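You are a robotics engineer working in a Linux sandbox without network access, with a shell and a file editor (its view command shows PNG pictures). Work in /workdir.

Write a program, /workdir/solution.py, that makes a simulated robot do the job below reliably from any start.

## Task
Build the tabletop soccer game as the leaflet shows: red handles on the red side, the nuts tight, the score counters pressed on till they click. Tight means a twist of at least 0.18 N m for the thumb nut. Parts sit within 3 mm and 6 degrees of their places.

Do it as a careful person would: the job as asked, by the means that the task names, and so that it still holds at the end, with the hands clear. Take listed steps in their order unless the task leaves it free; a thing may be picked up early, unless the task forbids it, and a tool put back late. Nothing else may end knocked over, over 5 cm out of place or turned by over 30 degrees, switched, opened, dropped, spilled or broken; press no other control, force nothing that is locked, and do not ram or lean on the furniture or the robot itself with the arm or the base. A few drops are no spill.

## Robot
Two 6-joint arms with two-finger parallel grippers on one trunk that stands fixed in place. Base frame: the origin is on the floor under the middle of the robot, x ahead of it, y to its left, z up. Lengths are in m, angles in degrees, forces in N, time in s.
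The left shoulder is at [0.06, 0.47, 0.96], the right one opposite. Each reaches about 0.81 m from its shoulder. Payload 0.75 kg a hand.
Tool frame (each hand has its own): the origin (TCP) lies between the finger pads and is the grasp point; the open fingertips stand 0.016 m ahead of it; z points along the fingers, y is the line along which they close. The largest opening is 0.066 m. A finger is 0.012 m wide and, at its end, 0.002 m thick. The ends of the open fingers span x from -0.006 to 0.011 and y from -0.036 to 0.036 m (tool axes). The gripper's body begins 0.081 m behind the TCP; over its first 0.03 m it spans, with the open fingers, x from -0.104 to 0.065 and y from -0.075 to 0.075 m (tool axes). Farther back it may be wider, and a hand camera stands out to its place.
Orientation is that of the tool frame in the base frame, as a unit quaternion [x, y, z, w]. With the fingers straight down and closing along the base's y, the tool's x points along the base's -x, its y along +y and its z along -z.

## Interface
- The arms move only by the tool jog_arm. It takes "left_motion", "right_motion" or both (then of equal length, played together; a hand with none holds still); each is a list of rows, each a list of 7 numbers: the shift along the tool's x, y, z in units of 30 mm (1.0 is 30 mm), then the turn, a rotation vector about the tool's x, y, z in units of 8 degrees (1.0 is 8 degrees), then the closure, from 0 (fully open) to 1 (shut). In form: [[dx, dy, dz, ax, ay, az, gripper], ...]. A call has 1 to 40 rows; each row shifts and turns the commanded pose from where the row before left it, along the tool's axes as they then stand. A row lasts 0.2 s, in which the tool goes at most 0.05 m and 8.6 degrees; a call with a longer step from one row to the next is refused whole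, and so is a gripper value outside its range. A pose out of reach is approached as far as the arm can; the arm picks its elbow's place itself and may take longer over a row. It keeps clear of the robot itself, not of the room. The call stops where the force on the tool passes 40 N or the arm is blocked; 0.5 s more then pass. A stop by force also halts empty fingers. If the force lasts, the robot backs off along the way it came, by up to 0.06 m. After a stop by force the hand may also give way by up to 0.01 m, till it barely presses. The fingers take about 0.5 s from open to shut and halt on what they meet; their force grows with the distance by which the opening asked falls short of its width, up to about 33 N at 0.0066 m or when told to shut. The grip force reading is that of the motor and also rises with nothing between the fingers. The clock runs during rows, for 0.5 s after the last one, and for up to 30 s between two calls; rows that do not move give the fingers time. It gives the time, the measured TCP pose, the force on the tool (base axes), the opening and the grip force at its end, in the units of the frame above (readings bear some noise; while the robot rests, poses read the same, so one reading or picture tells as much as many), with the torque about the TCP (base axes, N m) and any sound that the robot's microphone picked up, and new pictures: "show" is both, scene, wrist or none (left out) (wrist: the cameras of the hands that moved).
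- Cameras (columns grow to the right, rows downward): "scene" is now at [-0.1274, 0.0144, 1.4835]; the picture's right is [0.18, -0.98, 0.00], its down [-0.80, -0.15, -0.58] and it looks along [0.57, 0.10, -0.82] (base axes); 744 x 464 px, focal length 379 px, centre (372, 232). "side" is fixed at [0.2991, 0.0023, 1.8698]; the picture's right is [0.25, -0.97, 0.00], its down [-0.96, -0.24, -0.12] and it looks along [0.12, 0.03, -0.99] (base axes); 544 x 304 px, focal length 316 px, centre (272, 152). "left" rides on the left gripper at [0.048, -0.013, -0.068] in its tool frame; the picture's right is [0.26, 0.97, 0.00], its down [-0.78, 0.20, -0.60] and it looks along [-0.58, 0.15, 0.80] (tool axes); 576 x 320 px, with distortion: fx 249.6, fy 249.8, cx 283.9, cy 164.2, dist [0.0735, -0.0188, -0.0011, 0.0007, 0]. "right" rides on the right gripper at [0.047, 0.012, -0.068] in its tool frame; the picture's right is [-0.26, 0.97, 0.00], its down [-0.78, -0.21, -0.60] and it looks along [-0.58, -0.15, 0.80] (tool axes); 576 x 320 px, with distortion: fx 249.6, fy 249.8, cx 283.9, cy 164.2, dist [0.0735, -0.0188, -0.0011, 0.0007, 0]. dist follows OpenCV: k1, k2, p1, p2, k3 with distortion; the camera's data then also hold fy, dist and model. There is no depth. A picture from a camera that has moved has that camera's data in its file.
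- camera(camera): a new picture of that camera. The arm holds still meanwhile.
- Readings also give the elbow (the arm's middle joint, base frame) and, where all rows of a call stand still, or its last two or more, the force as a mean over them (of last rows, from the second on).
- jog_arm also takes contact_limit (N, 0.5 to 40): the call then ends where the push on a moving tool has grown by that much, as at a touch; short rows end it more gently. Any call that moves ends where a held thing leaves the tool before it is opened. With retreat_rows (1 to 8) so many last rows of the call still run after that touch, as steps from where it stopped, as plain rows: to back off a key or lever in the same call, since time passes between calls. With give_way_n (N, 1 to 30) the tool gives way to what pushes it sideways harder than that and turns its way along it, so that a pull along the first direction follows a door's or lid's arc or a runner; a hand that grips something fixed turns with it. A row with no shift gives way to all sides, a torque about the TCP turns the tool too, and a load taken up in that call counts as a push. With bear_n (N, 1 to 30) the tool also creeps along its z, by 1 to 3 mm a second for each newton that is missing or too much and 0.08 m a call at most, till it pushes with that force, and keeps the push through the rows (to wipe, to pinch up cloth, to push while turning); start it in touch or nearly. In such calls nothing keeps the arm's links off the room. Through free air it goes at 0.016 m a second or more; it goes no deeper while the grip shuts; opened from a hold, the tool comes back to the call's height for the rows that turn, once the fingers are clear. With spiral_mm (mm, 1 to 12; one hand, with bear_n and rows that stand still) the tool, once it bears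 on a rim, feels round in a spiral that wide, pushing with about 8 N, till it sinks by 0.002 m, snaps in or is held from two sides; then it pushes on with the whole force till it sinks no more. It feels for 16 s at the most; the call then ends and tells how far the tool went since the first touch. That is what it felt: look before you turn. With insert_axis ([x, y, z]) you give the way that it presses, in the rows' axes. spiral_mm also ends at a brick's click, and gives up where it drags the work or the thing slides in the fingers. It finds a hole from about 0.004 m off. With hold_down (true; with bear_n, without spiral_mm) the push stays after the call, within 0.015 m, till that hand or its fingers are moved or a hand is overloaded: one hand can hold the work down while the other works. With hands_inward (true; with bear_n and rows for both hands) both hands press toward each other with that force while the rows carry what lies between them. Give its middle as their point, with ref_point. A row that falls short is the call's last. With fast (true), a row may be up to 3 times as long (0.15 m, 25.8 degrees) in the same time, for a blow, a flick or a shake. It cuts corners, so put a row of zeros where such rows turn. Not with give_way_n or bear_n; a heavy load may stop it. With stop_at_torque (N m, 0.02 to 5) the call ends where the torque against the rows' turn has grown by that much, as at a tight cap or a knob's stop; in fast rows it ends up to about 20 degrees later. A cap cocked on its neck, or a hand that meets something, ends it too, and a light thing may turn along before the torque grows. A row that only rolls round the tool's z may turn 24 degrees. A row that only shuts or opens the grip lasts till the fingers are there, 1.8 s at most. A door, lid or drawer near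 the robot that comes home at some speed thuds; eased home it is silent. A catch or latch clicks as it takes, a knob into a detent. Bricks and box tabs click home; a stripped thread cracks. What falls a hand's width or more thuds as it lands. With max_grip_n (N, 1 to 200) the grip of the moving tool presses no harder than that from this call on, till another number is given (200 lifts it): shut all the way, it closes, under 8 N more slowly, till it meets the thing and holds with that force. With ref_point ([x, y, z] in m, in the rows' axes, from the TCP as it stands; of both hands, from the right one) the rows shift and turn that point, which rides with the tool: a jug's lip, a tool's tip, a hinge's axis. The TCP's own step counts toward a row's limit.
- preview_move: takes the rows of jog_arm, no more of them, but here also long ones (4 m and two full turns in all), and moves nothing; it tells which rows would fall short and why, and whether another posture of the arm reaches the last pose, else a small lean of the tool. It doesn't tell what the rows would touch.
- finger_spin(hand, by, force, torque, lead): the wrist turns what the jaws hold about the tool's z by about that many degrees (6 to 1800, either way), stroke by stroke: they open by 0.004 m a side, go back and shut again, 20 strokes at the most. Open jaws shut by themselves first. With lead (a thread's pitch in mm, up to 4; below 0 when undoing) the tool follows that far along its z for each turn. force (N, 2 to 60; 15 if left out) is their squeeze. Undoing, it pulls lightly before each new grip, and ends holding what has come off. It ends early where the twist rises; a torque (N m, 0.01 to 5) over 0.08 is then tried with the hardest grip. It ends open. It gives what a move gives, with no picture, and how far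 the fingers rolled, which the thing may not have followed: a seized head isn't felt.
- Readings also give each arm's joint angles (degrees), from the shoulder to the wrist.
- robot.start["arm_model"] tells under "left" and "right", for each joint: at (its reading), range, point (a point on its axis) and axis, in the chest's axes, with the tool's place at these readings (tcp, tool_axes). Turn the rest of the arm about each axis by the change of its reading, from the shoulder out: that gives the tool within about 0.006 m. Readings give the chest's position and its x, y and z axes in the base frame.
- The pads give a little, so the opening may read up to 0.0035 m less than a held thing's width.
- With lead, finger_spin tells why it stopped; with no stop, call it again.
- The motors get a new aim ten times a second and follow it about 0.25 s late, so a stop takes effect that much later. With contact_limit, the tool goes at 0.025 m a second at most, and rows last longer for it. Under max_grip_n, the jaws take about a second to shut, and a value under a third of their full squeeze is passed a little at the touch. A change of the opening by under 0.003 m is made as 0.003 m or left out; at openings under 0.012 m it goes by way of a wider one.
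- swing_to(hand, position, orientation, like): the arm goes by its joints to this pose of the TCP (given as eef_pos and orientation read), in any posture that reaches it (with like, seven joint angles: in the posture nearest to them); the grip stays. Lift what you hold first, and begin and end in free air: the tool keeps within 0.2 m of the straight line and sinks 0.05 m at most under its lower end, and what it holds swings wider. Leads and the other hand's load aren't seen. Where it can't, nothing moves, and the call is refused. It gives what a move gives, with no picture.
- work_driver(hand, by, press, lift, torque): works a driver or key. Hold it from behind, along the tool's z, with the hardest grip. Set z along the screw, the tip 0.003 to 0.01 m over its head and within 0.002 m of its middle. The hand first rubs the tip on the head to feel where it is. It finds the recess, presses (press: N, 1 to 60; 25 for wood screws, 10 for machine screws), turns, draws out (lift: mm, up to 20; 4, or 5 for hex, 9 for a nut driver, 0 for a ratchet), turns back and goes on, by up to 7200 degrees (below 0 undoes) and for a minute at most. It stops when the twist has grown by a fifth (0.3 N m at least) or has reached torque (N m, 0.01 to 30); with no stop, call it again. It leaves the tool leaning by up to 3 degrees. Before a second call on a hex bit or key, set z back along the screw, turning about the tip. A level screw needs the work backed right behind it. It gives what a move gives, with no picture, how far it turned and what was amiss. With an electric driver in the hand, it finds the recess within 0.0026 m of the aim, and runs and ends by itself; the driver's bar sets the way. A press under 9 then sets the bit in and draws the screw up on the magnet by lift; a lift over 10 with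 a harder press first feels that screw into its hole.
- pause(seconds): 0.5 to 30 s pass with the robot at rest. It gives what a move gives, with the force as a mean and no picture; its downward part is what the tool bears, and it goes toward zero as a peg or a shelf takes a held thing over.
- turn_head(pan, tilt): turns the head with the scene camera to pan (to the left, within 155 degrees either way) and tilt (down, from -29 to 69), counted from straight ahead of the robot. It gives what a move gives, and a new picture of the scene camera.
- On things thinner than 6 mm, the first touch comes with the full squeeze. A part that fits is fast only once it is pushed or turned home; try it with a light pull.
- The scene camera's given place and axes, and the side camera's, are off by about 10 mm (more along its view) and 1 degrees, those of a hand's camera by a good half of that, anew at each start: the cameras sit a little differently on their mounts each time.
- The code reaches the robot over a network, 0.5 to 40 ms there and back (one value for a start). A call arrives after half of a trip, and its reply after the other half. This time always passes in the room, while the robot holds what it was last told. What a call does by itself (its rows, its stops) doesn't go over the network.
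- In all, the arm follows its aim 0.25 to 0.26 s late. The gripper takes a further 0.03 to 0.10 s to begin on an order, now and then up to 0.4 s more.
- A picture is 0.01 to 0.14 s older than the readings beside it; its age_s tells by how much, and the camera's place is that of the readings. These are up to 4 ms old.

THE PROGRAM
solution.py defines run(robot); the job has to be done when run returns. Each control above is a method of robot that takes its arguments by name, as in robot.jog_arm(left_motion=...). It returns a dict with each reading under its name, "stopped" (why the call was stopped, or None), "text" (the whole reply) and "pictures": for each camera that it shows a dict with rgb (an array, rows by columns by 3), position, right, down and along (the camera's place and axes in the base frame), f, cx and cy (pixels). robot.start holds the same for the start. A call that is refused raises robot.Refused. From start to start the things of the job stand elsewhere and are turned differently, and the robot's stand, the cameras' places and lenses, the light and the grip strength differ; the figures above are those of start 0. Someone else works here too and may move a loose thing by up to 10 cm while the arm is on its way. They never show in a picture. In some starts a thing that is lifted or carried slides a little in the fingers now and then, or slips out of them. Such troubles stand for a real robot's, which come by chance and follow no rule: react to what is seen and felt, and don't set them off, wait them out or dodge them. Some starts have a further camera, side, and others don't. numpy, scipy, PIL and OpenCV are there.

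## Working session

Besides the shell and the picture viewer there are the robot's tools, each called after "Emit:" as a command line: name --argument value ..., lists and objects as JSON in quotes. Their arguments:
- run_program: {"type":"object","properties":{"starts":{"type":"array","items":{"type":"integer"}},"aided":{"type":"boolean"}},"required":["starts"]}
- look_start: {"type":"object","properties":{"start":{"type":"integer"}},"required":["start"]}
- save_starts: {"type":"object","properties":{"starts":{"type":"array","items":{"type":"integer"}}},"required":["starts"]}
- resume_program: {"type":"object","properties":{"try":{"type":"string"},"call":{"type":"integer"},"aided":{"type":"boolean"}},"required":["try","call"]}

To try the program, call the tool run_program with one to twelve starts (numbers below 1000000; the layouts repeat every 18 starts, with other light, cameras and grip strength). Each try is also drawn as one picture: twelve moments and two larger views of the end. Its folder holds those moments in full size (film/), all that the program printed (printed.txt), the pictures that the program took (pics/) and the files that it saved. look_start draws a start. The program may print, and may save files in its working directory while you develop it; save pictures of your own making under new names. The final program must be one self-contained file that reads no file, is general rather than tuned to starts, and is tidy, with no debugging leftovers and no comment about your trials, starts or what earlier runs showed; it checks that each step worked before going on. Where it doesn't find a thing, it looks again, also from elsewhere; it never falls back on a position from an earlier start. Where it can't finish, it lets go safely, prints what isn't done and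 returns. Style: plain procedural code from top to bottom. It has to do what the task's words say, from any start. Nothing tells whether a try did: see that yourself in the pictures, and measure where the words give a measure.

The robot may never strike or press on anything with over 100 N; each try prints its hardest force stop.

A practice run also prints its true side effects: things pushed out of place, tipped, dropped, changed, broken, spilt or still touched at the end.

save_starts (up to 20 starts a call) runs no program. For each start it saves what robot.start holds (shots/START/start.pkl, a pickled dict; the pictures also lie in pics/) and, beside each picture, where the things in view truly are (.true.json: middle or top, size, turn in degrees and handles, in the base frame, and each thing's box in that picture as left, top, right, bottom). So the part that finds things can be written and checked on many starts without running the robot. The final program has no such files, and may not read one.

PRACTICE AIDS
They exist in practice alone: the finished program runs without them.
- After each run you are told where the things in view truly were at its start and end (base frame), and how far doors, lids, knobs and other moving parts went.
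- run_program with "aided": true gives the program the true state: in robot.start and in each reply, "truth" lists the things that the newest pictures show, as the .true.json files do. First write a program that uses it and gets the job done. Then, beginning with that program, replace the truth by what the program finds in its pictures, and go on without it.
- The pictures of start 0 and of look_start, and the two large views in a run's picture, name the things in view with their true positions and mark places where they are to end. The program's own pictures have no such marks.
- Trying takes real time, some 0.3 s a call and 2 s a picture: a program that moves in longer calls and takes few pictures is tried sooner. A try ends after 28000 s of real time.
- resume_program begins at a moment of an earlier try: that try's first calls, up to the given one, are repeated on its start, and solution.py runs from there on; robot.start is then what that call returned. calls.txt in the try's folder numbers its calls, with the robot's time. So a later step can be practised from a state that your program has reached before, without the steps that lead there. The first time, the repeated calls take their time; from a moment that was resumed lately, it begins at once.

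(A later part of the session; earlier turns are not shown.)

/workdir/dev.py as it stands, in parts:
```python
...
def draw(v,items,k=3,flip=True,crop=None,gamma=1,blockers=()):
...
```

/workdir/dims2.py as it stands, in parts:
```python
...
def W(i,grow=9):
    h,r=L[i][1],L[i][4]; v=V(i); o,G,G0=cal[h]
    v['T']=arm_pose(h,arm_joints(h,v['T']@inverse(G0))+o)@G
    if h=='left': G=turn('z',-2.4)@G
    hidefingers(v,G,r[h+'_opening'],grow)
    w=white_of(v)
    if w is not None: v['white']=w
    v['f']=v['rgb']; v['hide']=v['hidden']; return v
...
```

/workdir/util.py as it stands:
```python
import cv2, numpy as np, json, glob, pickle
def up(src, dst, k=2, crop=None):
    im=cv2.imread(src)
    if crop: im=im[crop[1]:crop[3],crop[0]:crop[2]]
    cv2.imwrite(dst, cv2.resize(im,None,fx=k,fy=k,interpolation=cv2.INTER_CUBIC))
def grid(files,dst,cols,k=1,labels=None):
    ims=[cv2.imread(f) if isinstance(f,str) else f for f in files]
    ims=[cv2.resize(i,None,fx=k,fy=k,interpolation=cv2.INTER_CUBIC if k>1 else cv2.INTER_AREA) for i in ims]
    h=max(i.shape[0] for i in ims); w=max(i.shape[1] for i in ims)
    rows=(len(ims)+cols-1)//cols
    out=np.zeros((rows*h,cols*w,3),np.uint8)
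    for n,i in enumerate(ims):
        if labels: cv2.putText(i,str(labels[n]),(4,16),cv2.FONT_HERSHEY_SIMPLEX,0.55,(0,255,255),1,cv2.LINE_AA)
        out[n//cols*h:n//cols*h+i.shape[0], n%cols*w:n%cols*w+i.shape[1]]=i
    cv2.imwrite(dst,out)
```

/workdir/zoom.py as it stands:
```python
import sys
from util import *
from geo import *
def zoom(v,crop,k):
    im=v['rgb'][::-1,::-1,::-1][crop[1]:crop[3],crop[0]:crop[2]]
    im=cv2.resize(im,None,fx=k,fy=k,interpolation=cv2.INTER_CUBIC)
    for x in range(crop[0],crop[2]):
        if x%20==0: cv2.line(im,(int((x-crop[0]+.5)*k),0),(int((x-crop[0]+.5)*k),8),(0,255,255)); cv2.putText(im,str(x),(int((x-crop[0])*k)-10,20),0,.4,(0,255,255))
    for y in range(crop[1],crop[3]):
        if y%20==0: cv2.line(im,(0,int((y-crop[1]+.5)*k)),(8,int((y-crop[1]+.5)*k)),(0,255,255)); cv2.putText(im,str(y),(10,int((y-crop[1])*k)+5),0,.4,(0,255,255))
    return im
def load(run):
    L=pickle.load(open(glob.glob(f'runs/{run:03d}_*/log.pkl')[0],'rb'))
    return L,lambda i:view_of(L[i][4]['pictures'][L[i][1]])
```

```bash
cd /workdir && cat src/c_vision.py dev.py probe2.py main.py
```

```text
# ---------------------------------------------------------------- pictures

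def view_of(picture):
    """A picture without distortion, with its camera's matrix K and given pose T."""
    K = np.array([[picture["f"], 0, picture["cx"]], [0, picture.get("fy", picture["f"]), picture["cy"]], [0, 0, 1.0]])
    rgb = picture["rgb"].astype(np.float32)
    hidden = np.zeros(rgb.shape[:2], bool)
    if "dist" in picture:
        u, v = cv2.initUndistortRectifyMap(K, np.array(picture["dist"]), None, K, rgb.shape[1::-1], cv2.CV_32F)
        rgb = cv2.remap(rgb, u, v, cv2.INTER_CUBIC, borderMode=cv2.BORDER_REPLICATE).clip(0, 255)
        hidden = (u < 2) | (v < 2) | (u > rgb.shape[1] - 3) | (v > rgb.shape[0] - 3)
    hidden[:2] = hidden[-2:] = hidden[:, :2] = hidden[:, -2:] = True
    left, _, right = np.linalg.svd(np.c_[picture["right"], picture["down"], picture["along"]])
    return dict(K=K, rgb=rgb, hidden=hidden, T=pose(picture["position"], left @ right), white=np.ones(3), layers={})


def project(view, points):
    """Pixels of points in the camera's frame."""
    K = view["K"]
    return points[..., :2] / np.maximum(points[..., 2:], 1e-3) * K[[0, 1], [0, 1]] + K[:2, 2]


def rays_of(view, pixels):
    K, pixels = view["K"], np.asarray(pixels, float)
    return np.concatenate([(pixels - K[:2, 2]) / K[[0, 1], [0, 1]], np.ones(pixels.shape[:-1] + (1,))], -1)


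def on_plane(view, pixels, z):
    """Where the pixels' rays meet the level plane at height z."""
    d = rays_of(view, pixels) @ view["T"][:3, :3].T
    return view["T"][:3, 3] + d * (z - view["T"][2, 3]) / np.minimum(d[..., 2:], -1e-3)


def at_pixels(image, pixels, *channel):
    u = np.clip(pixels[..., 0] + 0.5, 0, image.shape[1] - 1).astype(int)
    v = np.clip(pixels[..., 1] + 0.5, 0, image.shape[0] - 1).astype(int)
    return image[(v, u) + channel]


def between_pixels(image, pixels):
    pixels = pixels.astype(np.float32)
    return cv2.remap(image, pixels[..., 0], pixels[..., 1], cv2.INTER_LINEAR, borderMode=cv2.BORDER_REPLICATE)


def white_of(view):
    """The colour cast, from the grey table top."""
    rgb = cv2.blur(view["rgb"], (5, 5))[::4, ::4]
    spots = on_plane(view, np.mgrid[:view["rgb"].shape[0]:4, :view["rgb"].shape[1]:4][::-1].transpose(1, 2, 0), TABLE)
    top = rgb.max(2)
    grey = (top > 90) & (top < 245) & (rgb.min(2) > 0.72 * top) & ~view["hidden"][::4, ::4]
    grey &= (np.abs(spots[..., 0] - 0.55) < 0.25) & (np.abs(spots[..., 1]) < 0.6)
    return np.median(rgb[grey] / rgb[grey].mean(1, keepdims=True), 0) if grey.sum() > 100 else None


def colour_maps(view):
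    """For each of COLOURS, how much each pixel looks like it (0 to 1)."""
    rgb = cv2.GaussianBlur(view["rgb"], (0, 0), 0.6) / view["white"].astype(np.float32) / 255 + 0.01
    hue, sat, value = cv2.split(cv2.cvtColor(rgb, cv2.COLOR_RGB2HSV))
    hue = (hue + 60) % 360 - 60

    def band(a, b, c, d):
        return ramp(hue, a, b) * ramp(hue, d, c) * ramp(value, 0.06, 0.14)

    return np.dstack([band(-30, -15, 8, 15) * ramp(sat, 0.35, 0.55),
                      band(185, 200, 235, 255) * ramp(sat, 0.25, 0.42),
                      band(35, 41, 60, 70) * ramp(sat, 0.52, 0.66),
                      band(65, 85, 150, 170) * ramp(sat, 0.2, 0.38),
                      band(8, 14, 27, 33) * ramp(sat, 0.4, 0.55),
                      band(22, 29, 46, 56) * ramp(sat, 0.2, 0.32) * ramp(sat, 0.7, 0.58),
                      band(15, 28, 60, 75) * ramp(sat, 0.04, 0.1) * ramp(sat, 0.38, 0.26) * ramp(value, 0.22, 0.38),
                      ramp(value, 0.42, 0.22) * ramp(sat * value, 0.11, 0.05),
                      np.zeros_like(hue)])


def layers(view, blur):
    """The colour maps and the edge strength in eight directions, smeared over about `blur` pixels."""
    if "sharp" not in view["layers"]:
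        smooth = cv2.GaussianBlur(np.sqrt(view["rgb"] + 10), (0, 0), 0.7)
        gx, gy = cv2.Sobel(smooth, -1, 1, 0) / 8, cv2.Sobel(smooth, -1, 0, 1) / 8
        xx, yy, xy = (gx * gx).sum(2), (gy * gy).sum(2), (gx * gy).sum(2)
        strength = ramp(np.sqrt(xx + yy), 0.12, 0.6)
        angle = np.arctan2(2 * xy, xx - yy) / 2
        edges = [strength * np.cos(angle - k * np.pi / 8) ** 8 for k in range(8)]
        view["layers"]["sharp"] = np.dstack([colour_maps(view)] + edges).astype(np.float32)
    if blur not in view["layers"]:
        stack = cv2.GaussianBlur(view["layers"]["sharp"] * ~view["hidden"][..., None], (0, 0), blur)
        stack[..., len(COLOURS):] = np.minimum(stack[..., len(COLOURS):] * (0.75 + 0.5 * blur), 1)
        stack[view["hidden"]] = 0
        view["layers"][blur] = stack
    return view["layers"][blur]


def in_sight(view, points, blockers):
    """Which points (camera frame) lie in the open picture and behind none of the blockers (solid, pose in the camera)."""
    clear = (points[:, 2] > 0.02) & ~at_pixels(view["hidden"], project(view, points))
    for model, C in blockers:
        if clear.any():
            clear[clear] = cast(model, C, points[clear] / points[clear, 2:])[0] > points[clear, 2] - 1.5 * MM
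    return clear


def outline(view, model, C, blockers=(), most=500):
    """The solid's visible edge points: places (its own frame), normals in the picture, and the colours on both sides."""
    sight = model["p"] - inverse(C)[:3, 3]
    front1, front2 = (model["n1"] * sight).sum(1) < 0, (model["n2"] * sight).sum(1) < 0
    crease = (model["n1"] * model["n2"]).sum(1) < 0.75
    chosen = np.flatnonzero((front1 != front2) | (front1 & crease))
    chosen = chosen[in_sight(view, apply(C, model["p"][chosen]), ())]
    if len(chosen) > 2 * most:
        chosen = chosen[np.linspace(0, len(chosen) - 1, 2 * most).astype(int)]
    points = apply(C, model["p"][chosen])
    pixels = project(view, points)
    along = project(view, points + model["tangent"][chosen] @ C[:3, :3].T * 1e-4) - pixels
    normals = np.c_[-along[:, 1], along[:, 0]] / (length(along)[:, None] + 1e-12)
    depth1, colour1, face1 = cast(model, C, rays_of(view, pixels - 0.25 * normals))
    depth2, colour2, face2 = cast(model, C, rays_of(view, pixels + 0.25 * normals))
    real = np.abs(np.minimum(depth1, depth2) - points[:, 2]) < MM + 0.006 * points[:, 2]
    real &= (colour1 != colour2) | ((face1 * face2).sum(1) < 0.75)
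    real[real] = in_sight(view, points[real], blockers)
    return model["p"][chosen[real]], normals[real], colour1[real], colour2[real]


def template(view, model, C, blockers=(), most=150):
    """Points of the solid (its own frame) with the layer that each should show, and weights."""
    places, normals, colour1, colour2 = outline(view, model, C, blockers, most)
    if len(places) < 8:
        return None
    points = apply(C, places)
    pixels = project(view, points)
    low, high = pixels.min(0), pixels.max(0)
    spots = rays_of(view, low + (high - low) * (np.arange(2 * most)[:, None] * [0.7548777, 0.5698403] % 1))
    depth, colour, _ = cast(model, C, spots)
    inner = (colour >= 0) & (colour != COLOURS.index("other"))
    spots, colour = spots[inner] * depth[inner, None], colour[inner]
    inner = in_sight(view, spots, blockers)
    spots, colour = spots[inner], colour[inner]
    border = colour1 != colour2
    direction = np.round(np.arctan2(normals[:, 1], normals[:, 0]) / (np.pi / 8)).astype(int) % 8
    edge_weight = np.where(border, 1, 0.4)
    parts = [(points, len(COLOURS) + direction, 0.5 * edge_weight / edge_weight.sum()),
             (spots, colour, np.full(len(spots), 0.3 / max(len(spots), 1)))]
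    share = 0.2 / max(((colour1 >= 0) & border).sum() + ((colour2 >= 0) & border).sum(), 1)
    for own, side in ((colour1, -1), (colour2, 1)):
        k = border & (own >= 0)
        for sign in (1, -1):
            beside = rays_of(view, pixels[k] + 1.5 * side * sign * normals[k]) * points[k, 2:]
            parts.append((beside, own[k], np.full(k.sum(), sign * share)))
    points, layer, weight = (np.concatenate(column) for column in zip(*parts))
    return apply(inverse(C), points), layer, weight


def rating(view, pattern, poses, blur):
    """How well the template fits at each pose (in the camera): about 0.8 for a clean match, 0.2 for none."""
    places, layer, weight = pattern
    return at_pixels(layers(view, blur), project(view, apply(poses, places)), layer) @ weight


def search(view, model, T, spread, blockers=(), tries=500, rounds=2):
    """The best matching pose near T; spread holds the doubt in x, y, z (mm) and about x, y, z (degrees)."""
    eye = inverse(view["T"])
    blockers = [(m, eye @ B) for m, B in blockers]
    spread = np.asarray(spread, float)
    random = np.random.default_rng(0)
    middle, cover, best = np.zeros(6), np.eye(6), 0.0
    scale = view["K"][0, 0] * MM / max((eye @ T)[2, 3], 0.05)
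    blurs = [b for b in (8, 4, 2) if b <= 0.6 * scale * spread[:3].max()] + [1]
    for blur in blurs:
        pattern = template(view, model, eye @ nudged(T, middle * spread), blockers)
        if pattern is None:
            return T, 0.0
        for _ in range(rounds):
            x = middle + random.standard_normal((tries, 6)) @ np.linalg.cholesky(cover).T
            x[0] = middle
            fit = rating(view, pattern, eye @ nudged(T, x * spread), blur)
            top = np.argsort(0.002 * (x * x).sum(1) - fit)[:tries // 20]
            middle, best = x[top[0]], fit[top[0]]
            cover = 1.3 * (x[top] - middle).T @ (x[top] - middle) / len(top) + 0.1 * cover
    return nudged(T, middle * spread), best


def nearest_edges(view, pixels, normals, colour1, colour2, reach):
    """How far along its normal the picture's edge lies from each pixel, and how clear it is."""
    steps = np.arange(-reach - 1.5, reach + 1.51, 0.5)
    lines = pixels[:, None] + steps[:, None] * normals[:, None]
    sideways = np.c_[normals[:, 1], -normals[:, 0]][:, None]
    profile = sum(between_pixels(view["rgb"], lines + k * sideways) for k in (-1, 0, 1)) / 3
    change = length(profile[:, 4:] - profile[:, :-4])
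    stack, steps = layers(view, 1), steps[2:-2]
    agreement = 0
    for colour, sign in ((colour1, -1), (colour2, 1)):
        shown = at_pixels(stack, lines, colour[:, None]) * ((colour >= 0) & (colour1 != colour2))[:, None]
        agreement = agreement + sign * (shown[:, 4:] - shown[:, :-4])
    peak = (change > np.roll(change, 1, 1)) & (change >= np.roll(change, -1, 1)) & (change > 8)
    peak[:, [0, -1]] = False
    peak &= ~at_pixels(view["hidden"], lines[:, 2:-2])
    merit = peak * np.sqrt(np.minimum(change, 80)) * np.exp(1.5 * agreement - (steps / reach) ** 2)
    row, best = np.arange(len(pixels)), merit.argmax(1).clip(1, len(steps) - 2)
    a, b, c = change[row, best - 1], change[row, best], change[row, best + 1]
    offset = steps[best] + 0.25 * (a - c) / np.minimum(a - 2 * b + c, -1e-6)
    return offset, np.where(merit.max(1) > 0, np.minimum(b / 30, 1), 0)


def edge_terms(view, model, T, blockers, reach):
    """Edge offsets (pixels), their weights and how they change with a nudge of T."""
    eye = inverse(view["T"])
    places, normals, colour1, colour2 = outline(view, model, eye @ T, [(m, eye @ B) for m, B in blockers])
    if not len(places):
        return np.zeros((0, 6)), np.zeros(0), np.zeros(0)
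    points = apply(eye @ T, places)
    pixels = project(view, points)
    offset, weight = nearest_edges(view, pixels, normals, colour1, colour2, reach)
    pull = np.c_[normals, -(normals * points[:, :2]).sum(1) / points[:, 2]] * view["K"][0, 0] / points[:, 2:]
    pull = pull @ eye[:3, :3]
    _, cell, crowd = np.unique((pixels // 6) @ [1, 4096], return_inverse=True, return_counts=True)
    weight = weight * np.where(colour1 == colour2, 0.5, 1) / crowd[cell]
    return np.c_[pull * MM, np.cross(places @ T[:3, :3].T, pull) * DEG], offset, weight


def refine(views, model, T, spread, blockers=(), expected=None, reaches=(3, 2, 1.5, 1.5)):
    """Fits the solid's edges to the pictures. Gives the pose, the share of edges met and the pose's information matrix."""
    expected = T if expected is None else expected
    prior = np.diag(1 / np.square(spread)) if np.ndim(spread) == 1 else spread
    for reach in reaches:
        J, offset, clarity = (np.concatenate(c) for c in zip(*[edge_terms(v, model, T, blockers, reach) for v in views]))
        if len(offset) < 8:
            return T, 0.0, prior
        x, back = np.zeros(6), nudge_between(T, expected)
        for width in (reach, 0.6 * reach, 0.4 * reach, 0.4 * reach):
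            weight = 2 * clarity / (1 + ((offset - J @ x) / width) ** 2) ** 2
            information = J.T @ (J * weight[:, None]) + prior
            x = np.linalg.solve(information, J.T @ (weight * offset) + prior @ back)
        met = np.mean((np.abs(offset - J @ x) < 0.8) & (clarity > 0))
        T = nudged(T, x)
    return T, met, information
import glob,pickle,sys,time,os
from util import up,grid
for _f in sorted(glob.glob('/workdir/src/*.py')): exec(compile(open(_f).read(),_f,'exec'))
np.set_printoptions(precision=2,suppress=True,linewidth=200)
if 'TABLE' not in globals(): TABLE=.74
def loadrun(run):
    L=pickle.load(open(glob.glob(f'/workdir/runs/{run:03d}_*/log.pkl')[0],'rb'))
    return L,lambda i:view_of(L[i][4]['pictures'][L[i][1]])
def draw(v,items,k=3,flip=True,crop=None,gamma=1,blockers=()):
    im=cv2.resize((255*(v['rgb'][:,:,::-1]/255)**gamma).astype(np.uint8),None,fx=k,fy=k,interpolation=cv2.INTER_CUBIC)
    eye=inverse(v['T']); allp=[]
    for m,T in items:
        p,n,_,_=outline(v,m,eye@T,[(a,eye@b) for a,b in blockers],4000)
        uv=project(v,apply(eye@T,p)); allp.append(uv)
        for p in (uv+.5)*k-.5: cv2.circle(im,tuple(int(x*16) for x in p),10,(255,0,255),-1,cv2.LINE_AA,4)
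    if crop=='auto':
        uv=np.vstack(allp); a=np.maximum(uv.min(0)-15,0).astype(int); b=(uv.max(0)+15).astype(int)
        im=im[int(a[1]*k):int(b[1]*k),int(a[0]*k):int(b[0]*k)]; crop=None
    if flip: im=im[::-1,::-1].copy()
    if crop: im=im[int(crop[1]*k):int(crop[3]*k),int(crop[0]*k):int(crop[2]*k)].copy()
    return im.copy()
def fitto(im,w,h):
    s=min(w/im.shape[1],h/im.shape[0]); return cv2.resize(im,None,fx=s,fy=s,interpolation=cv2.INTER_AREA if s<1 else cv2.INTER_CUBIC)
def readpose(r,h): return pose(r[h+'_eef_pos'],Rotation.from_quat(r[h+'_orientation']).as_matrix())
def jointsof(r,h): return np.array(r[h+'_joint angles'])[[0,1,3,4,5,6]]*([1]*6 if h=='right' else [-1,1,1,-1,1,-1])
def wedge(w,s,back=-55):
    k=(16-back)/36
    return np.array([[-5,0,16],[5,0,16],[-5,1.53,16],[5,1.53,16]]+[[x,y,back] for x in (-5-12.4*k,5+7.5*k) for y in (3.45*k,1.53+15.77*k)])*[1,s,1]+[0,s*w*500,0]
def hidefingers(v,G,w,grow=5):
    m=np.zeros(v['hidden'].shape,np.uint8)
    for s in (1,-1):
        cv2.fillConvexPoly(m,cv2.convexHull(project(v,apply(inverse(G),wedge(w,s)*MM)).round().astype(np.int32)),1)
    v['hidden']=v['hidden']|(cv2.dilate(m,np.ones((grow,grow)))>0)
import pickle
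np.set_printoptions(precision=2,suppress=True,linewidth=200)
LOG=[]
def snap(tag,cam):
    if cam=='scene': r={**STATE['reply'],**STATE['robot'].camera(camera=cam)}
    else: command({cam:[ARMS[cam]['aim']]},show='wrist'); r=STATE['reply']
    LOG.append((tag,cam,None,None,r)); return r
def go(hand,T):
    follow({hand:sweep(hand,tool_pose(hand),T)-ARMS[hand]['offsets']})
def save(): pickle.dump(LOG,open('log.pkl','wb'))
def thing(r,name): return [t for t in r['truth'] if t['name']==name]
def aimed(hand,target,dist,R,ray=(-.1,0,1)):
    d=np.array(ray)/length(ray); return pose(np.array(target)-R[:3,:3]@(ARMS[hand]['mount'][:3,3]+d*dist))@R
def extra(r): return [l for l in r['text'].split('\n') if l and not l.startswith(('left','right','chest','head','clock'))]
def run(robot):
    wake(robot)
    for h in HANDS: regain_aim(h)
    for h in HANDS: go(h,shift(.3,SIDE[h]*.5,1.05)@pointing(0,0))
    call('turn_head',pan=0,tilt=45)
    rng=np.random.default_rng(1)
    B=thing(robot.start,'soccer game box')[0]['centre']
    # gripper shape
    for roll in (0,90,-90):
        go('right',shift(.42,.0,1.1)@pointing(90,80,roll)); snap('grip','scene')
    go('right',shift(.3,-.5,1.05)@pointing(0,0))
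    for h in HANDS:
        s=-SIDE[h]; n=0
        while n<14:
            tw=s*rng.uniform(0,100); R=pointing(tw,rng.uniform(0,40),rng.uniform(-130,130))
            T=aimed(h,[B[0],B[1]-s*rng.uniform(0,.08),.77],rng.uniform(.2,.27),R)
            if not np.isfinite(strain(h,T)) or T[2,3]<.89: continue
            path=arm_pose(h,sweep(h,tool_pose(h),T))[:,:3,3]
            if path[:,2].min()<.88 or path[:,0].max()>.58: continue
            go(h,T); e0=nudge_between(tool_pose(h),T); c=STATE['reply']['clock']
            if n%3==0: settle(h,T); print(h,e0,nudge_between(tool_pose(h),T),round(STATE['reply']['clock']-c,1))
            snap('box',h); n+=1
        print(ARMS[h]['trim'])
        if h=='left':
            R0=thing(robot.start,'red striker rod')[0]['centre']; R1=thing(robot.start,'blue striker rod')[0]['centre']
            for c in (R0,R1):
                for hd,tl,rl,d in [(0,0,0,.25),(0,20,0,.25),(-90,0,0,.22),(-90,25,0,.22),(90,0,0,.22),(60,25,0,.22),(-45,20,0,.22),(0,0,150,.25)]:
                    T=aimed(h,c,d,pointing(hd,tl,rl),(-.2,0,1))
                    if np.isfinite(strain(h,T)): go(h,T); snap('rod',h)
        else:
            for t in thing(robot.start,'top rail')[:1]:
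                for hd,tl,rl,d,dx in [(0,0,0,.25,0),(90,0,0,.22,0),(-90,10,0,.22,0),(0,20,0,.16,.1),(0,0,0,.16,-.1),(90,0,0,.16,-.1)]:
                    T=aimed(h,np.array(t['centre'])+[dx,0,0],d,pointing(hd,tl,rl),(-.2,0,1))
                    if np.isfinite(strain(h,T)): go(h,T); snap('rail',h)
        go(h,shift(.29,SIDE[h]*.05,.88)@pointing(0,0)) if np.isfinite(strain(h,shift(.29,SIDE[h]*.05,.88)@pointing(0,0))) else 0
        go(h,aimed(h,[.33,.08,.74],.22,pointing(s*90,10),(-.3,0,1)))
        for w in (.066,.04,.02,.008,.066): set_opening(h,w); snap('fingers',h)
        go(h,shift(.3,SIDE[h]*.5,1.05)@pointing(0,0))
    save()
```

```bash
cd /workdir && cat dims.py dims2.py cal1.py cal2.py b2.py util.py truth.py; python3 truth.py | head -60
```

```text
from dev import *
import shapefit as sf
def goal(hw,t,tb,h,tr,t0,t1,th,px,py,pr,ph,d=38,c='blue'):
    o=[(c,block(0,d,-hw,hw,h-tr,h)),(c,block(d-tb,d,-hw,hw,0,h-1)),('other',block(d-tb-.2,d-1,-hw+t,hw-t,.05,h-tr))]
    for s in (1,-1):
        o+=[(c,block(0,d,s*(hw-t),s*hw,0,h-1)),(c,block(t0,t1,s*(hw-1),s*40,0,th)),(c,lathe([(h-1,pr),(ph-1,pr),(ph,pr-1)],at=(px,s*py,0),sides=12))]
    return o
def counter(tb,tp,bz,br,bl,bs,hy,hr,pw,c='blue'):
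    o=[('cream',block(-8,8,-30,30,0,tb))]
    for s in (1,-1):
        o+=[('cream',block(-pw,pw,s*(30-tp),s*30,tb-1,28)),('other',lathe([(-.05,hr),(tb+.05,hr)],at=(0,s*hy,0),sides=12))]
    for k in range(-2,3):
        o.append((c,lathe([(bl*np.sin(a),br*np.cos(a)) for a in np.radians([-75,-45,-15,15,45,75])],1,(0,k*bs,bz),12)))
    return o
def nut(r,z0,rb,rh):
    return [('black',lathe([(z0,r),(15,r)],sides=16)),('black',lathe([(0,rb),(z0+1,rb)],sides=12)),('other',lathe([(14,rh),(15.05,rh)],sides=12))]
def rail(w,h,hx,hr):
    return [('brown',block(-139,139,-w,w,0,h))]+[('black',lathe([(-.05,hr),(h+.05,hr)],at=(s*hx,0,0),sides=12)) for s in (1,-1)]
def rod(c,men,rs,hl,hr,b0,b1,bw,br,ms,mc,hz,hR,t0,t1,tx,ty,s0,l0,lx,ly,f0,fx,fy,tip):
    o=[('other',lathe([(-tip,rs),(110,rs)],1,sides=8)),(c,lathe([(265-tip-hl,hr-2),(267-tip-hl,hr),(262-tip,hr),(265-tip,hr-3)],1))]
    o+=[('black',lathe([(b-bw,br),(b+bw,br)],1,sides=12)) for b in (b0,b1)]
    for m in men:
        y=mc+m*ms
        o+=[(c,block(-tx,tx,y-ty,y+ty,t0,t1)),('other',block(-tx,tx,y-ty,y+ty,s0,t0)),(c,block(-lx,lx,y-ly,y+ly,l0,s0)),('black',block(-fx,fx,y-fy,y+fy,f0,l0)),
            ('other',lathe([(hz+hR*np.sin(a),hR*np.cos(a)) for a in np.radians([-75,-45,-15,15,45,75])],2,(0,y,0),12))]
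    return o
def prep(L,V,i,D=np.zeros(6)):
    h,r=L[i][1],L[i][4]; v=V(i); Tr=readpose(r,h); G=inverse(Tr)@v['T']
    m=sf.finger_mask(dict(f=v['rgb'],ok=~v['hidden']))
    n,lab,st,_=cv2.connectedComponentsWithStats(m.astype(np.uint8))
    m=(st[:,4][lab]>6000)&m
    v['hidden']=v['hidden']|m
    v['T']=v['T']@inverse(pose(np.array(D[:3])*MM,rotation(np.array(D[3:])*DEG)))
    w=white_of(v)
    if w is not None: v['white']=w
    v['f']=v['rgb']; v['hide']=v['hidden']
    return v
def fitdims(build,P,free,obs,spread=(8,8,6,2,2,3),show=6,rng=[(3,1),(2,1),(2,1),(1.5,1),(1.5,1),(1.5,1)],out='v/a.png',sig=3):
    m=solid(build(**P),1); Cs=[]
    for v,T in obs:
        T,s=search(v,m,T,spread,tries=1500,rounds=3); T,met,_=refine([v],m,T,np.array(spread)*1.); Cs.append(inverse(v['T'])@T); print('%.2f/%.2f'%(s,met),end=' ')
    P,Cs=sf.shape_fit(build,P,free,[v for v,_ in obs],Cs,rng,sig=sig)
    m=solid(build(**P),1)
    grid([fitto(draw(v,[(m,v['T']@C)],4,crop='auto',gamma=.7),500,400) for (v,_),C in list(zip(obs,Cs))[:show]],out,3)
    return P
if __name__=='__main__':
    L,V=loadrun(4); D=np.r_[-15.5,0,5,.6,1.5,-3.35]
    W={i:prep(L,V,i,D) for i in (12,13,14,18,20,21,22,24)}
    P=dict(hw=35.5,t=3.5,tb=3.5,h=65,tr=5,t0=3.5,t1=8.5,th=60,px=23,py=18,pr=2.5,ph=71)
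    T=pose([.505,-.280,.748])@turn('z',137+180)@shift(-.019)
    fitdims(goal,P,list(P),[(W[i],T) for i in (12,13,14,18,20,21)],out='v/a.png')
    P=dict(tb=8,tp=4,bz=20,br=7,bl=4,bs=9,hy=18,hr=3,pw=8)
    T=pose([.372,-.254,.756])@turn('z',175)@turn('y',90)@shift(z=-.014)
    T2=pose([.422,-.194,.756])@turn('z',95)@turn('y',90)@shift(z=-.014)
    fitdims(counter,P,list(P),[(W[i],T) for i in (18,20,21,22)],out='v/b.png')
from dims import *
cal=pickle.load(open('cal14.pkl','rb'))
L,V=loadrun(9)
def W(i,grow=9):
    h,r=L[i][1],L[i][4]; v=V(i); o,G,G0=cal[h]
    v['T']=arm_pose(h,arm_joints(h,v['T']@inverse(G0))+o)@G
    if h=='left': G=turn('z',-2.4)@G
    hidefingers(v,G,r[h+'_opening'],grow)
    w=white_of(v)
    if w is not None: v['white']=w
    v['f']=v['rgb']; v['hide']=v['hidden']; return v
if __name__=='__main__':
    grid([draw(W(i),[],1) for i in list(range(17,33,2))+[52,53,55,57,33,35,58,61]],'v/a.png',3)
from dev import *
import b2, shapefit as sf
Pb=pickle.load(open('box4.pkl','rb'))[0]
ren=lambda o:[({'line':'other','steel':'other'}.get(c,c),p) for c,p in o]
box=solid(ren(b2.box(**Pb)))
B=pose([.445,.08,.74])@turn('z',-90)
off={'right':(3.5,4.2,-3.4),'left':(10.1,-8.7,-14.5)}
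OFF={'right':np.array([1.13,-.11,.58,-2.1,-1.92,1.93]),'left':np.array([.85,.12,.09,-1.88,.45,1.51])}
L,V=loadrun(9); L6,V6=loadrun(6)
items=[(L[i],V(i)) for i in range(len(L)) if L[i][0]=='box']+[(L6[i],V6(i)) for i in list(range(2,18))+list(range(19,35))]
G0={h:np.mean([inverse(readpose(l[4],h))@v['T'] for l,v in items if l[1]==h],0) for h in HANDS}
for h in HANDS:
    u,_,vt=np.linalg.svd(G0[h][:3,:3]); G0[h][:3,:3]=u@vt
vs=[];Cs=[];qs=[]
for l,v in items:
    h,r=l[1],l[4]; q=arm_joints(h,v['T']@inverse(G0[h])); G=pose(np.array(off[h])*MM)@G0[h]
    v['T']=arm_pose(h,q+OFF[h])@G; hidefingers(v,G,r[h+'_opening'],9)
    w=white_of(v)
    if w is not None: v['white']=w
    T,s=search(v,box,B,[3,3,2,.5,.5,.5]); T,met,H=refine([v],box,T,np.array([5,5,5,1,1,1.]))
    v['f']=v['rgb']; v['hide']=v['hidden']; v['layers']={}
    vs.append(v); Cs.append(inverse(v['T'])@T); qs.append((h,q))
free=[k for k in Pb if k not in ('rc',)]
P,Cs=sf.shape_fit(b2.box,Pb,free,vs,Cs,[(2,1),(2,1),(1.5,1),(1.5,1)],sig=1)
pickle.dump((P,Cs,qs,G0),open('cal1.pkl','wb'))
from dev import *
P,Cs,qs,G0=pickle.load(open('cal1.pkl','rb'))
B=pose([.445,.08,.74])@turn('z',-90)
def err(x):
    E=[]
    for (h,q),C in zip(qs,Cs):
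        y=x[:12] if h=='left' else x[12:24]; C=C.copy(); C[:3,3]*=1+x[24]/100
        E.append(nudge_between(nudged(B,np.r_[x[25:28],0,0,x[28]]),arm_pose(h,q+y[:6])@nudged(G0[h],y[6:])@C))
    return np.array(E)
r=least_squares(lambda x:np.r_[(err(x)/[.7,.7,.7,.15,.15,.15]).ravel(),x/20],np.zeros(29),loss='soft_l1')
x=r.x; sd=np.sqrt(np.diag(np.linalg.inv(r.jac.T@r.jac)))
print(x[:12],x[12:24],x[24:],sd,sep='\n'); print(err(x).std(0))
print({k:round(v*(1+x[24]/100),2) for k,v in P.items()})
pickle.dump({h:(y[:6],nudged(G0[h],y[6:]),G0[h]) for h,y in (('left',x[:12]),('right',x[12:24]))},open('cal14.pkl','wb'))
for h,y in (('left',x[:12]),('right',x[12:24])): print(nudged(G0[h],y[6:])[:3,3]*1000,G0[h][:3,3]*1000)
from shapefit import *
def box(tb,H,xo,xi,yo,yi,yg,xs,ys,xa,ya,s1,s2,sw,sb,st,sc,rc,zs,zs0,xst,lw,xb,zt,rs,g0,g1,gy):
    o=[('brown',block(-xb,xb,-yo+.01,yo-.01,0,tb)),('green',block(-xi,xi,-yi,yi,tb-1,tb+.05))]
    o.append(('line',block(-lw/2,lw/2,-yi,yi,tb,tb+.1)))
    for s,c in ((1,'blue'),(-1,'red')):
        o.append(('line',block(s*xa,s*xi,-ya,ya,tb,tb+.1)))
        o.append((c,block(s*(xa+lw),s*(xi-lw),-ya+lw,ya-lw,tb,tb+.15)))
        o.append(('yellow',block(-xo,xo,s*yi,s*yo,tb,sb)))
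        o.append((c,block(-xst,xst,s*yi+s,s*(yo+.1),zs0,zs)))
        e=[-xo,-s2,-s1,s1,s2,xo]
        for k in range(5):
            a,b=e[k]+sw*(k>0),e[k+1]-sw*(k<4)
            o.append(('yellow',prism([(a,sb-1),(a,H-sc),(a+st*(k>0),H),(b-st*(k<4),H),(b,H-sc),(b,sb-1)],1,s*yi,s*yo)))
        for t in (1,-1):
            o.append(('yellow',block(s*xi,s*xo,t*gy,t*(yi+1),tb,H)))
            o.append(('yellow',block(s*xi,s*g0,t*yg,t*(gy+1),tb,H)))
            o.append(('yellow',block(s*g1,s*xo,t*yg,t*(gy+1),tb,H)))
            o.append(('steel',lathe([(H-1,rs),(zt-1,rs),(zt,rs-1)],at=(s*xs,t*ys,0),n=12)))
    return o
P=dict(tb=9,H=68,xo=137,xi=125,yo=87,yi=75,yg=36,xs=125,ys=81,xa=88,ya=35,s1=32,s2=96,sw=4,sb=53,st=3.5,sc=5,rc=22,zs=41,zs0=13,xst=133,lw=1.5,xb=167,zt=89,rs=3,g0=128,g1=134,gy=41)
if __name__=='__main__':
    L,V=load(4)
    B=pose([.543,.033,.74],rot('z',-99))
    ids=[2,3,4,5,6,7,8,9]
    vs=[V(i) for i in ids]
    for v in vs: v['hide']=finger_mask(v)
    D=twist(np.r_[-.0155,0,.005,np.radians([.6,1.5,-3.35])])
    Cs=[D@inv(v['T'])@B for v in vs]
    _,Cs=shape_fit(box,P,[],vs,Cs,[(12,0),(10,0),(8,0),(6,0),(4,0),(3,0)])
    free=[k for k in P if k not in ('xb','rc','zt')]
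    P,Cs=shape_fit(box,P,free,vs,Cs,[(4,1),(3,1),(3,1),(2,1),(2,1),(2,1)])
    for v,C in zip(vs,Cs):
        D=C@inv(B)@v['T']; print(np.round(D[:3,3]*1000,1),np.round(np.degrees(cv2.Rodrigues(D[:3,:3])[0].ravel()),2))
    m=make_model(box(**P))
    grid([draw(vs[k],[(m,Cs[k])],3,crop=(100,100,420,320)) for k in (2,3,5,7)],'v/a.png',2)
    pickle.dump((P,ids,Cs),open('box4.pkl','wb'))
import cv2, numpy as np, json, glob, pickle
def up(src, dst, k=2, crop=None):
    im=cv2.imread(src)
    if crop: im=im[crop[1]:crop[3],crop[0]:crop[2]]
    cv2.imwrite(dst, cv2.resize(im,None,fx=k,fy=k,interpolation=cv2.INTER_CUBIC))
def grid(files,dst,cols,k=1,labels=None):
    ims=[cv2.imread(f) if isinstance(f,str) else f for f in files]
    ims=[cv2.resize(i,None,fx=k,fy=k,interpolation=cv2.INTER_CUBIC if k>1 else cv2.INTER_AREA) for i in ims]
    h=max(i.shape[0] for i in ims); w=max(i.shape[1] for i in ims)
    rows=(len(ims)+cols-1)//cols
    out=np.zeros((rows*h,cols*w,3),np.uint8)
    for n,i in enumerate(ims):
        if labels: cv2.putText(i,str(labels[n]),(4,16),cv2.FONT_HERSHEY_SIMPLEX,0.55,(0,255,255),1,cv2.LINE_AA)
        out[n//cols*h:n//cols*h+i.shape[0], n%cols*w:n%cols*w+i.shape[1]]=i
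    cv2.imwrite(dst,out)
import json,glob
def truth(i):
    out={}
    for f in sorted(glob.glob(f'shots/{i}/pics/*.true.json')):
        for t in json.load(open(f))['things']:
            out[(t['name'],tuple(t['centre']))]=t
    return sorted(out.values(),key=lambda t:t['name'])
if __name__=='__main__':
    import collections
    by=collections.defaultdict(list)
    for i in range(18):
        for t in truth(i):
            by[t['name']].append((i,t))
    for n,l in by.items():
        print(n,l[0][1]['size'], set(k for i,t in l for k in t)-{'name','centre','size','yaw','tilt','foot_top_z','box'})
        print('  '+' | '.join(f"{i}: {t['centre'][0]*1000:.0f},{t['centre'][1]*1000:.0f},{t['centre'][2]*1000:.0f} y{t['yaw']:.0f} t{t['tilt']}" for i,t in l))
blue goal [0.038, 0.08, 0.071] set()
  0: 525,-227,783 y-89 t0 | 1: 468,-272,783 y22 t0 | 2: 557,-154,783 y176 t0 | 3: 438,-259,783 y-99 t0 | 4: 491,-291,783 y-78 t0 | 5: 429,-174,783 y-90 t0 | 6: 411,-136,783 y-97 t0 | 7: 409,-162,783 y-56 t0 | 8: 486,-267,783 y-171 t0 | 9: 529,-174,783 y-90 t0 | 10: 505,-280,783 y137 t0 | 11: 478,-270,783 y-89 t0 | 12: 499,-249,783 y-9 t0 | 13: 529,-224,783 y-90 t0 | 14: 429,-226,783 y99 t0 | 15: 486,-266,783 y43 t0 | 16: 428,-243,783 y-79 t0 | 17: 531,-224,783 y-88 t0
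blue keeper rod [0.021, 0.265, 0.062] set()
  0: 501,425,787 y-88 t11 | 1: 453,371,787 y-86 t11 | 2: 496,449,787 y-78 t11 | 3: 504,400,787 y-83 t11 | 4: 461,399,787 y-81 t11 | 5: 400,482,787 y-88 t11 | 6: 512,548,787 y-85 t11 | 7: 452,499,787 y-104 t11 | 8: 489,387,787 y-91 t11 | 9: 551,485,787 y-81 t11 | 10: 512,378,787 y-91 t11 | 11: 512,372,787 y-91 t11 | 12: 498,398,787 y-95 t11 | 13: 498,452,787 y-90 t11 | 14: 421,426,787 y-99 t11 | 15: 477,390,787 y-99 t11 | 16: 461,457,787 y-89 t11 | 17: 532,429,787 y-98 t11
blue score counter [0.016, 0.06, 0.028] set()
  0: 411,-125,756 y127 t94 | 1: 311,-283,754 y-157 t98 | 2: 386,-262,756 y-45 t90 | 3: 340,-254,756 y135 t90 | 4: 361,-266,762 y-90 t0 | 5: 298,-140,756 y-84 t90 | 6: 317,-126,755 y161 t99 | 7: 303,-165,756 y89 t90 | 8: 397,-237,756 y80 t90 | 9: 432,-146,756 y43 t90 | 10: 372,-254,756 y175 t90 | 11: 363,-257,756 y-35 t90 | 12: 315,-283,755 y-174 t64 | 13: 415,-222,762 y-90 t0 | 14: 291,-231,756 y-7 t90 | 15: 374,-307,756 y101 t90 | 16: 289,-245,756 y-164 t90 | 17: 377,-258,756 y-177 t90
blue striker rod [0.021, 0.265, 0.062] set()
  0: 499,480,787 y-88 t0 | 1: 406,467,775 y96 t16 | 2: 398,567,748 y86 t87 | 3: 498,454,787 y-83 t0 | 4: 453,454,787 y-81 t0 | 5: 399,537,787 y-88 t0 | 6: 507,603,787 y-85 t0 | 7: 465,553,787 y-104 t0 | 8: 490,443,787 y-91 t0 | 9: 543,539,787 y-81 t0 | 10: 596,476,774 y-63 t13 | 11: 513,427,787 y-91 t0 | 12: 502,453,787 y-95 t0 | 13: 498,507,787 y-90 t0 | 14: 430,480,787 y-99 t0 | 15: 486,445,787 y-99 t0 | 16: 460,512,787 y-89 t0 | 17: 540,484,787 y-98 t0
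red goal [0.038, 0.08, 0.071] set()
  0: 631,-212,783 y84 t0 | 1: 606,-265,783 y170 t0 | 2: 646,-217,783 y-179 t0 | 3: 593,-274,783 y-90 t0 | 4: 622,-265,783 y-59 t0 | 5: 618,-179,781 y84 t8 | 6: 602,-115,783 y124 t0 | 7: 612,-167,781 y97 t8 | 8: 593,-274,783 y-90 t0 | 9: 660,-176,783 y83 t0 | 10: 643,-274,783 y-90 t0 | 11: 592,-268,783 y-89 t0 | 12: 590,-241,783 y-84 t0 | 13: 645,-207,783 y35 t0 | 14: 533,-221,783 y-18 t0 | 15: 621,-299,783 y-82 t0 | 16: 540,-222,783 y-79 t0 | 17: 614,-217,783 y-6 t0
red keeper rod [0.021, 0.265, 0.062] set()
  0: 502,374,787 y-88 t11 | 1: 457,320,787 y-86 t11 | 2: 507,398,787 y-78 t11 | 3: 511,349,787 y-83 t11 | 4: 469,348,787 y-81 t11 | 5: 402,430,787 y-88 t11 | 6: 516,497,787 y-85 t11 | 7: 440,449,787 y-104 t11 | 8: 488,336,787 y-91 t11 | 9: 559,434,787 y-81 t11 | 10: 511,326,787 y-91 t11 | 11: 512,320,787 y-91 t11 | 12: 494,347,787 y-95 t11 | 13: 498,400,787 y-90 t11 | 14: 413,375,787 y-99 t11 | 15: 469,339,787 y-99 t11 | 16: 463,406,787 y-89 t11 | 17: 525,378,787 y-98 t11
red score counter [0.016, 0.06, 0.028] set()
  0: 359,-136,753 y-179 t81 | 1: 333,-161,753 y90 t81 | 2: 406,-156,756 y83 t90 | 3: 363,-180,756 y113 t90 | 4: 362,-169,756 y27 t95 | 5: 402,-213,756 y66 t90 | 6: 338,-62,756 y177 t90 | 7: 285,-100,756 y-147 t90 | 8: 365,-200,762 y-90 t0 | 9: 364,-113,754 y169 t80 | 10: 422,-194,756 y-85 t90 | 11: 376,-167,756 y109 t100 | 12: 335,-181,756 y127 t90 | 13: 366,-145,755 y163 t101 | 14: 351,-126,756 y101 t90 | 15: 317,-238,755 y-160 t99 | 16: 367,-172,756 y-38 t90 | 17: 417,-119,754 y114 t90
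red striker rod [0.021, 0.265, 0.062] set()
  0: 503,318,787 y-88 t0 | 1: 460,265,787 y-86 t0 | 2: 518,344,787 y-78 t0 | 3: 517,294,787 y-83 t0 | 4: 478,294,787 y-81 t0 | 5: 404,375,787 y-88 t0 | 6: 521,442,787 y-85 t0 | 7: 427,395,787 y-104 t0 | 8: 487,281,787 y-91 t0 | 9: 567,379,787 y-81 t0 | 10: 510,271,787 y-91 t0 | 11: 511,265,787 y-91 t0 | 12: 489,292,787 y-95 t0 | 13: 498,345,787 y-90 t0 | 14: 404,320,787 y-99 t0 | 15: 415,252,753 y85 t107 | 16: 464,351,787 y-89 t0 | 17: 517,324,787 y-98 t0
soccer game box [0.334, 0.174, 0.089] set()
  0: 532,30,784 y1 t0 | 1: 482,33,784 y-90 t0 | 2: 459,100,784 y-169 t0 | 3: 485,32,784 y-4 t0 | 4: 525,40,784 y-86 t0 | 5: 450,147,784 y-85 t0 | 6: 474,193,784 y-85 t0 | 7: 473,131,784 y-94 t0 | 8: 482,22,784 y154 t0 | 9: 515,130,784 y-96 t0 | 10: 543,33,784 y-99 t0 | 11: 469,32,784 y-176 t0 | 12: 483,64,784 y9 t0 | 13: 533,122,784 y-145 t0 | 14: 445,80,784 y-90 t0 | 15: 487,-2,784 y-168 t0 | 16: 417,79,784 y173 t0 | 17: 557,76,784 y-91 t0
soccer parts board [0.26, 0.33, 0.016] set()
  0: 532,-253,748 y-89 t0 | 1: 485,-300,748 y-90 t0 | 3: 485,-300,748 y-90 t0 | 4: 480,-295,748 y-90 t0 | 5: 435,-200,748 y-90 t0 | 6: 485,-150,748 y-90 t0 | 7: 435,-200,748 y-90 t0 | 8: 485,-300,748 y-90 t0 | 9: 535,-200,748 y-90 t0 | 10: 535,-300,748 y-90 t0 | 11: 485,-296,748 y-89 t0 | 13: 535,-250,748 y-90 t0 | 14: 435,-250,748 y-90 t0 | 15: 485,-300,748 y-90 t0 | 16: 438,-268,748 y-79 t0
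thumb nut [0.027, 0.027, 0.015] set()
  0: 704,-211,751 y-79 t42 | 0: 605,-149,755 y-89 t0 | 0: 545,-150,755 y-89 t0 | 0: 478,-130,755 y53 t0 | 1: 383,-281,755 y178 t0 | 1: 560,-197,755 y-90 t0 | 1: 390,-198,755 y-8 t0 | 1: 652,-117,747 y164 t0 | 2: 641,-123,755 y-101 t0 | 2: 372,-216,755 y-134 t0 | 2: 366,-310,755 y-101 t0 | 2: 328,-112,751 y6 t39 | 3: 575,-178,755 y-173 t0 | 3: 659,-322,751 y-105 t37 | 3: 495,-162,752 y18 t43 | 3: 428,-176,755 y-114 t0 | 4: 613,-176,755 y83 t0 | 4: 550,-174,755 y85 t0 | 4: 496,-192,755 y-90 t0 | 4: 436,-191,755 y-90 t0 | 5: 586,-73,755 y92 t0 | 5: 590,-124,755 y159 t0 | 5: 445,-127,755 y2 t0 | 5: 520,-74,755 y55 t0 | 6: 630,-24,755 y171 t0 | 6: 658,-194,751 y57 t43 | 6: 500,-47,755 y-90 t0 | 6: 443,-72,755 y56 t0 | 7: 595,-99,755 y57 t0 | 7: 508,-165,755 y-17 t0 | 7: 454,-74,755 y77 t0 | 7: 523,-75,755 y-112 t0 | 8: 620,-197,755 y-90 t0 | 8: 311,-251,749 y-27 t15 | 8: 448,-178,755 y114 t0 | 8: 566,-225,755 y-18 t0 | 9: 658,-76,755 y40 t0 | 9: 610,-97,755 y-90 t0 | 9: 550,-97,755 y-90 t0 | 9: 494,-86,755 y5 t0 | 10: 706,-220,752 y-15 t49 | 10: 603,-204,755 y-135 t0 | 10: 363,-342,751 y-78 t42 | 10: 482,-202,755 y158 t0 | 11: 618,-191,755 y-89 t0 | 11: 311,-188,752 y81 t48 | 11: 498,-193,755 y-89 t0 | 11: 560,-212,755 y161 t0 | 12: 609,-162,755 y-84 t0 | 12: 469,-168,755 y-103 t0 | 12: 440,-247,755 y-2 t0 | 12: 374,-283,755 y-33 t0 | 13: 693,-113,752 y27 t46 | 13: 536,-155,755 y-14 t0 | 13: 434,-185,755 y7 t0 | 13: 641,-311,755 y92 t0 | 14: 570,-147,755 y-90 t0 | 14: 510,-147,755 y-90 t0 | 14: 610,-303,749 y-121 t14 | 14: 335,-195,755 y-98 t0 | 15: 641,-203,755 y37 t0 | 15: 560,-197,755 y-90 t0 | 15: 384,-176,755 y-166 t0 | 15: 404,-230,755 y3 t0 | 16: 350,-279,755 y102 t0 | 16: 539,-133,755 y131 t0 | 16: 447,-174,755 y-20 t0 | 16: 272,-323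,751 y-122 t38 | 17: 681,-250,755 y-132 t0 | 17: 678,-108,752 y97 t43 | 17: 697,-165,755 y-18 t0 | 17: 586,-141,755 y-4 t0
top rail [0.278, 0.02, 0.012] set()
  0: 532,-301,762 y1 t0 | 0: 533,-355,762 y1 t0 | 1: 465,-353,762 y177 t0 | 1: 485,-402,762 y0 t0 | 2: 625,-295,757 y173 t5 | 2: 496,-380,757 y12 t6 | 3: 485,-348,762 y0 t0 | 3: 520,-414,762 y-170 t0 | 4: 480,-343,762 y0 t0 | 4: 479,-397,762 y0 t0 | 5: 435,-248,762 y0 t0 | 5: 526,-323,761 y165 t6 | 6: 485,-198,762 y0 t0 | 6: 513,-297,750 y3 t90 | 7: 435,-248,762 y0 t0 | 7: 503,-303,762 y-4 t3 | 8: 485,-348,762 y0 t0 | 8: 515,-411,762 y176 t0 | 9: 535,-248,762 y0 t0 | 9: 553,-338,757 y15 t5 | 10: 535,-348,762 y0 t0 | 10: 535,-402,762 y0 t0 | 11: 595,-338,760 y177 t6 | 11: 437,-419,760 y-9 t4 | 12: 490,-325,762 y6 t0 | 12: 495,-379,762 y6 t0 | 13: 472,-292,762 y-1 t0 | 13: 556,-357,762 y4 t0 | 14: 435,-298,762 y0 t0 | 14: 435,-352,762 y0 t0 | 15: 485,-348,762 y0 t0 | 15: 485,-402,762 y0 t0 | 16: 481,-310,762 y-162 t0 | 16: 537,-356,762 y12 t0 | 17: 539,-298,762 y2 t0 | 17: 585,-366,762 y6 t0
rod rack [0.23, 0.3, 0.064] set()
  2: 505,424,772 y-78 t0 | 12: 499,372,772 y-95 t0
```

View /workdir/start0/pics/000_scene.png

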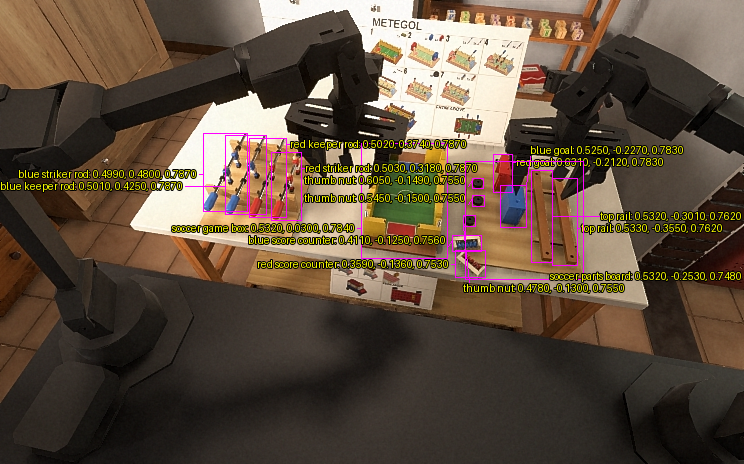

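```bash
cd /workdir && cat shapefit.py && rm -f v/*.png && cat > t.py <<'EOF'
from dims2 import *
ims=[]
for i in (21,29):
    im=draw(W(i),[],3,gamma=.7); ims.append(im[150:, 250:1500])
cv2.imwrite('v/a.png',np.vstack(ims))
for i in (17,19,21,27,29): print(i,W(i)['T'][:3,3])
EOF
python3 t.py
```

```text
from zoom import *
from scipy import ndimage
def finger_mask(v):
    f=cv2.GaussianBlur(v['f'],(0,0),1)
    sat=(f.max(2)-f.min(2))
    d=((f.max(2)<110)&(sat<18))|~v['ok']
    d=cv2.morphologyEx(d.astype(np.uint8),cv2.MORPH_OPEN,np.ones((9,9)))
    return cv2.dilate(d,np.ones((7,7)))>0
def shape_fit(build,P,free,views,Cs,ranges,prior=None,verbose=True,sig=3.0):
    """views: list of view dicts (with 'hide'), Cs: model-in-camera."""
    P=dict(P); P0=dict(P); Cs=[c.copy() for c in Cs]; nf=len(free); N=nf+6*len(views)
    allv=lambda P:np.vstack([np.asarray(v,float) for l,v in build(**P)])/1000
    for R,usefree in ranges:
        m=make_model(build(**P)); V0=allv(P)
        dV=[(allv({**P,k:P[k]+.01})-V0)/.01 for k in free]
        rowsJ=[];rowsr=[];rowsw=[];cnt=[]
        for vi,(v,C) in enumerate(zip(views,Cs)):
            i,uv,n,la,lb=edges(m,C,v['K'],v['rgb'].shape,900)
            k=~v['hide'][uv[:,1].round().astype(int),uv[:,0].round().astype(int)]
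            i,uv,n=i[k],uv[k],n[k]
            off,w=find_edges(v,uv,n,R)
            pc=app(C,m['p'][i]); f=v['K'][0,0]
            g=np.c_[n*f/pc[:,2:],-(n*pc[:,:2]).sum(1)*f/pc[:,2]**2]
            J=np.zeros((len(i),N))
            J[:,nf+6*vi:nf+6*vi+6]=np.c_[g,np.cross(pc,g)]/1000
            if usefree:
                for a,d in enumerate(dV):
                    u=m['u'][i,None]; dp=d[m['ab'][i,0]]*(1-u)+d[m['ab'][i,1]]*u
                    J[:,a]=((dp@C[:3,:3].T)*g).sum(1)
            rowsJ.append(J);rowsr.append(off);rowsw.append(w);cnt.append(len(i))
        J=np.vstack(rowsJ);r=np.concatenate(rowsr);w0=np.concatenate(rowsw)
        x=np.zeros(N); lam=np.r_[np.ones(nf)/sig**2,np.tile([1e-3]*3+[1e-4]*3,len(views))]
        b0=np.r_[[P0[k]-P[k] for k in free],np.zeros(N-nf)] if usefree else np.zeros(N)
        for c in (R,R*.6,R*.35,R*.25):
            w=w0/(1+((r-J@x)/max(c,.4))**2)**2
            H=J.T@(J*w[:,None])+np.diag(lam)
            x=np.linalg.solve(H,J.T@(w*r)+lam*b0)
        for a,k in enumerate(free): P[k]+=x[a]
        Cs=[twist(x[nf+6*vi:nf+6*vi+6]/1000)@C for vi,C in enumerate(Cs)]
    if verbose:
        res=np.abs(r-J@x); e=np.cumsum([0]+cnt)
        print('inliers',[f'{((res<.7)&(w0>0))[a:b].mean():.2f}/{b-a}' for a,b in zip(e,e[1:])])
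        sd=np.sqrt(np.diag(np.linalg.inv(H)))
        print(', '.join(f'{k}={P[k]:.2f}({sd[a]*.5:.2f})' for a,k in enumerate(free)))
    return P,Cs
17 [0.34 0.31 1.05]
19 [0.39 0.38 1.02]
21 [0.41 0.27 1.02]
27 [0.42 0.54 1.01]
29 [0.44 0.43 1.02]
```

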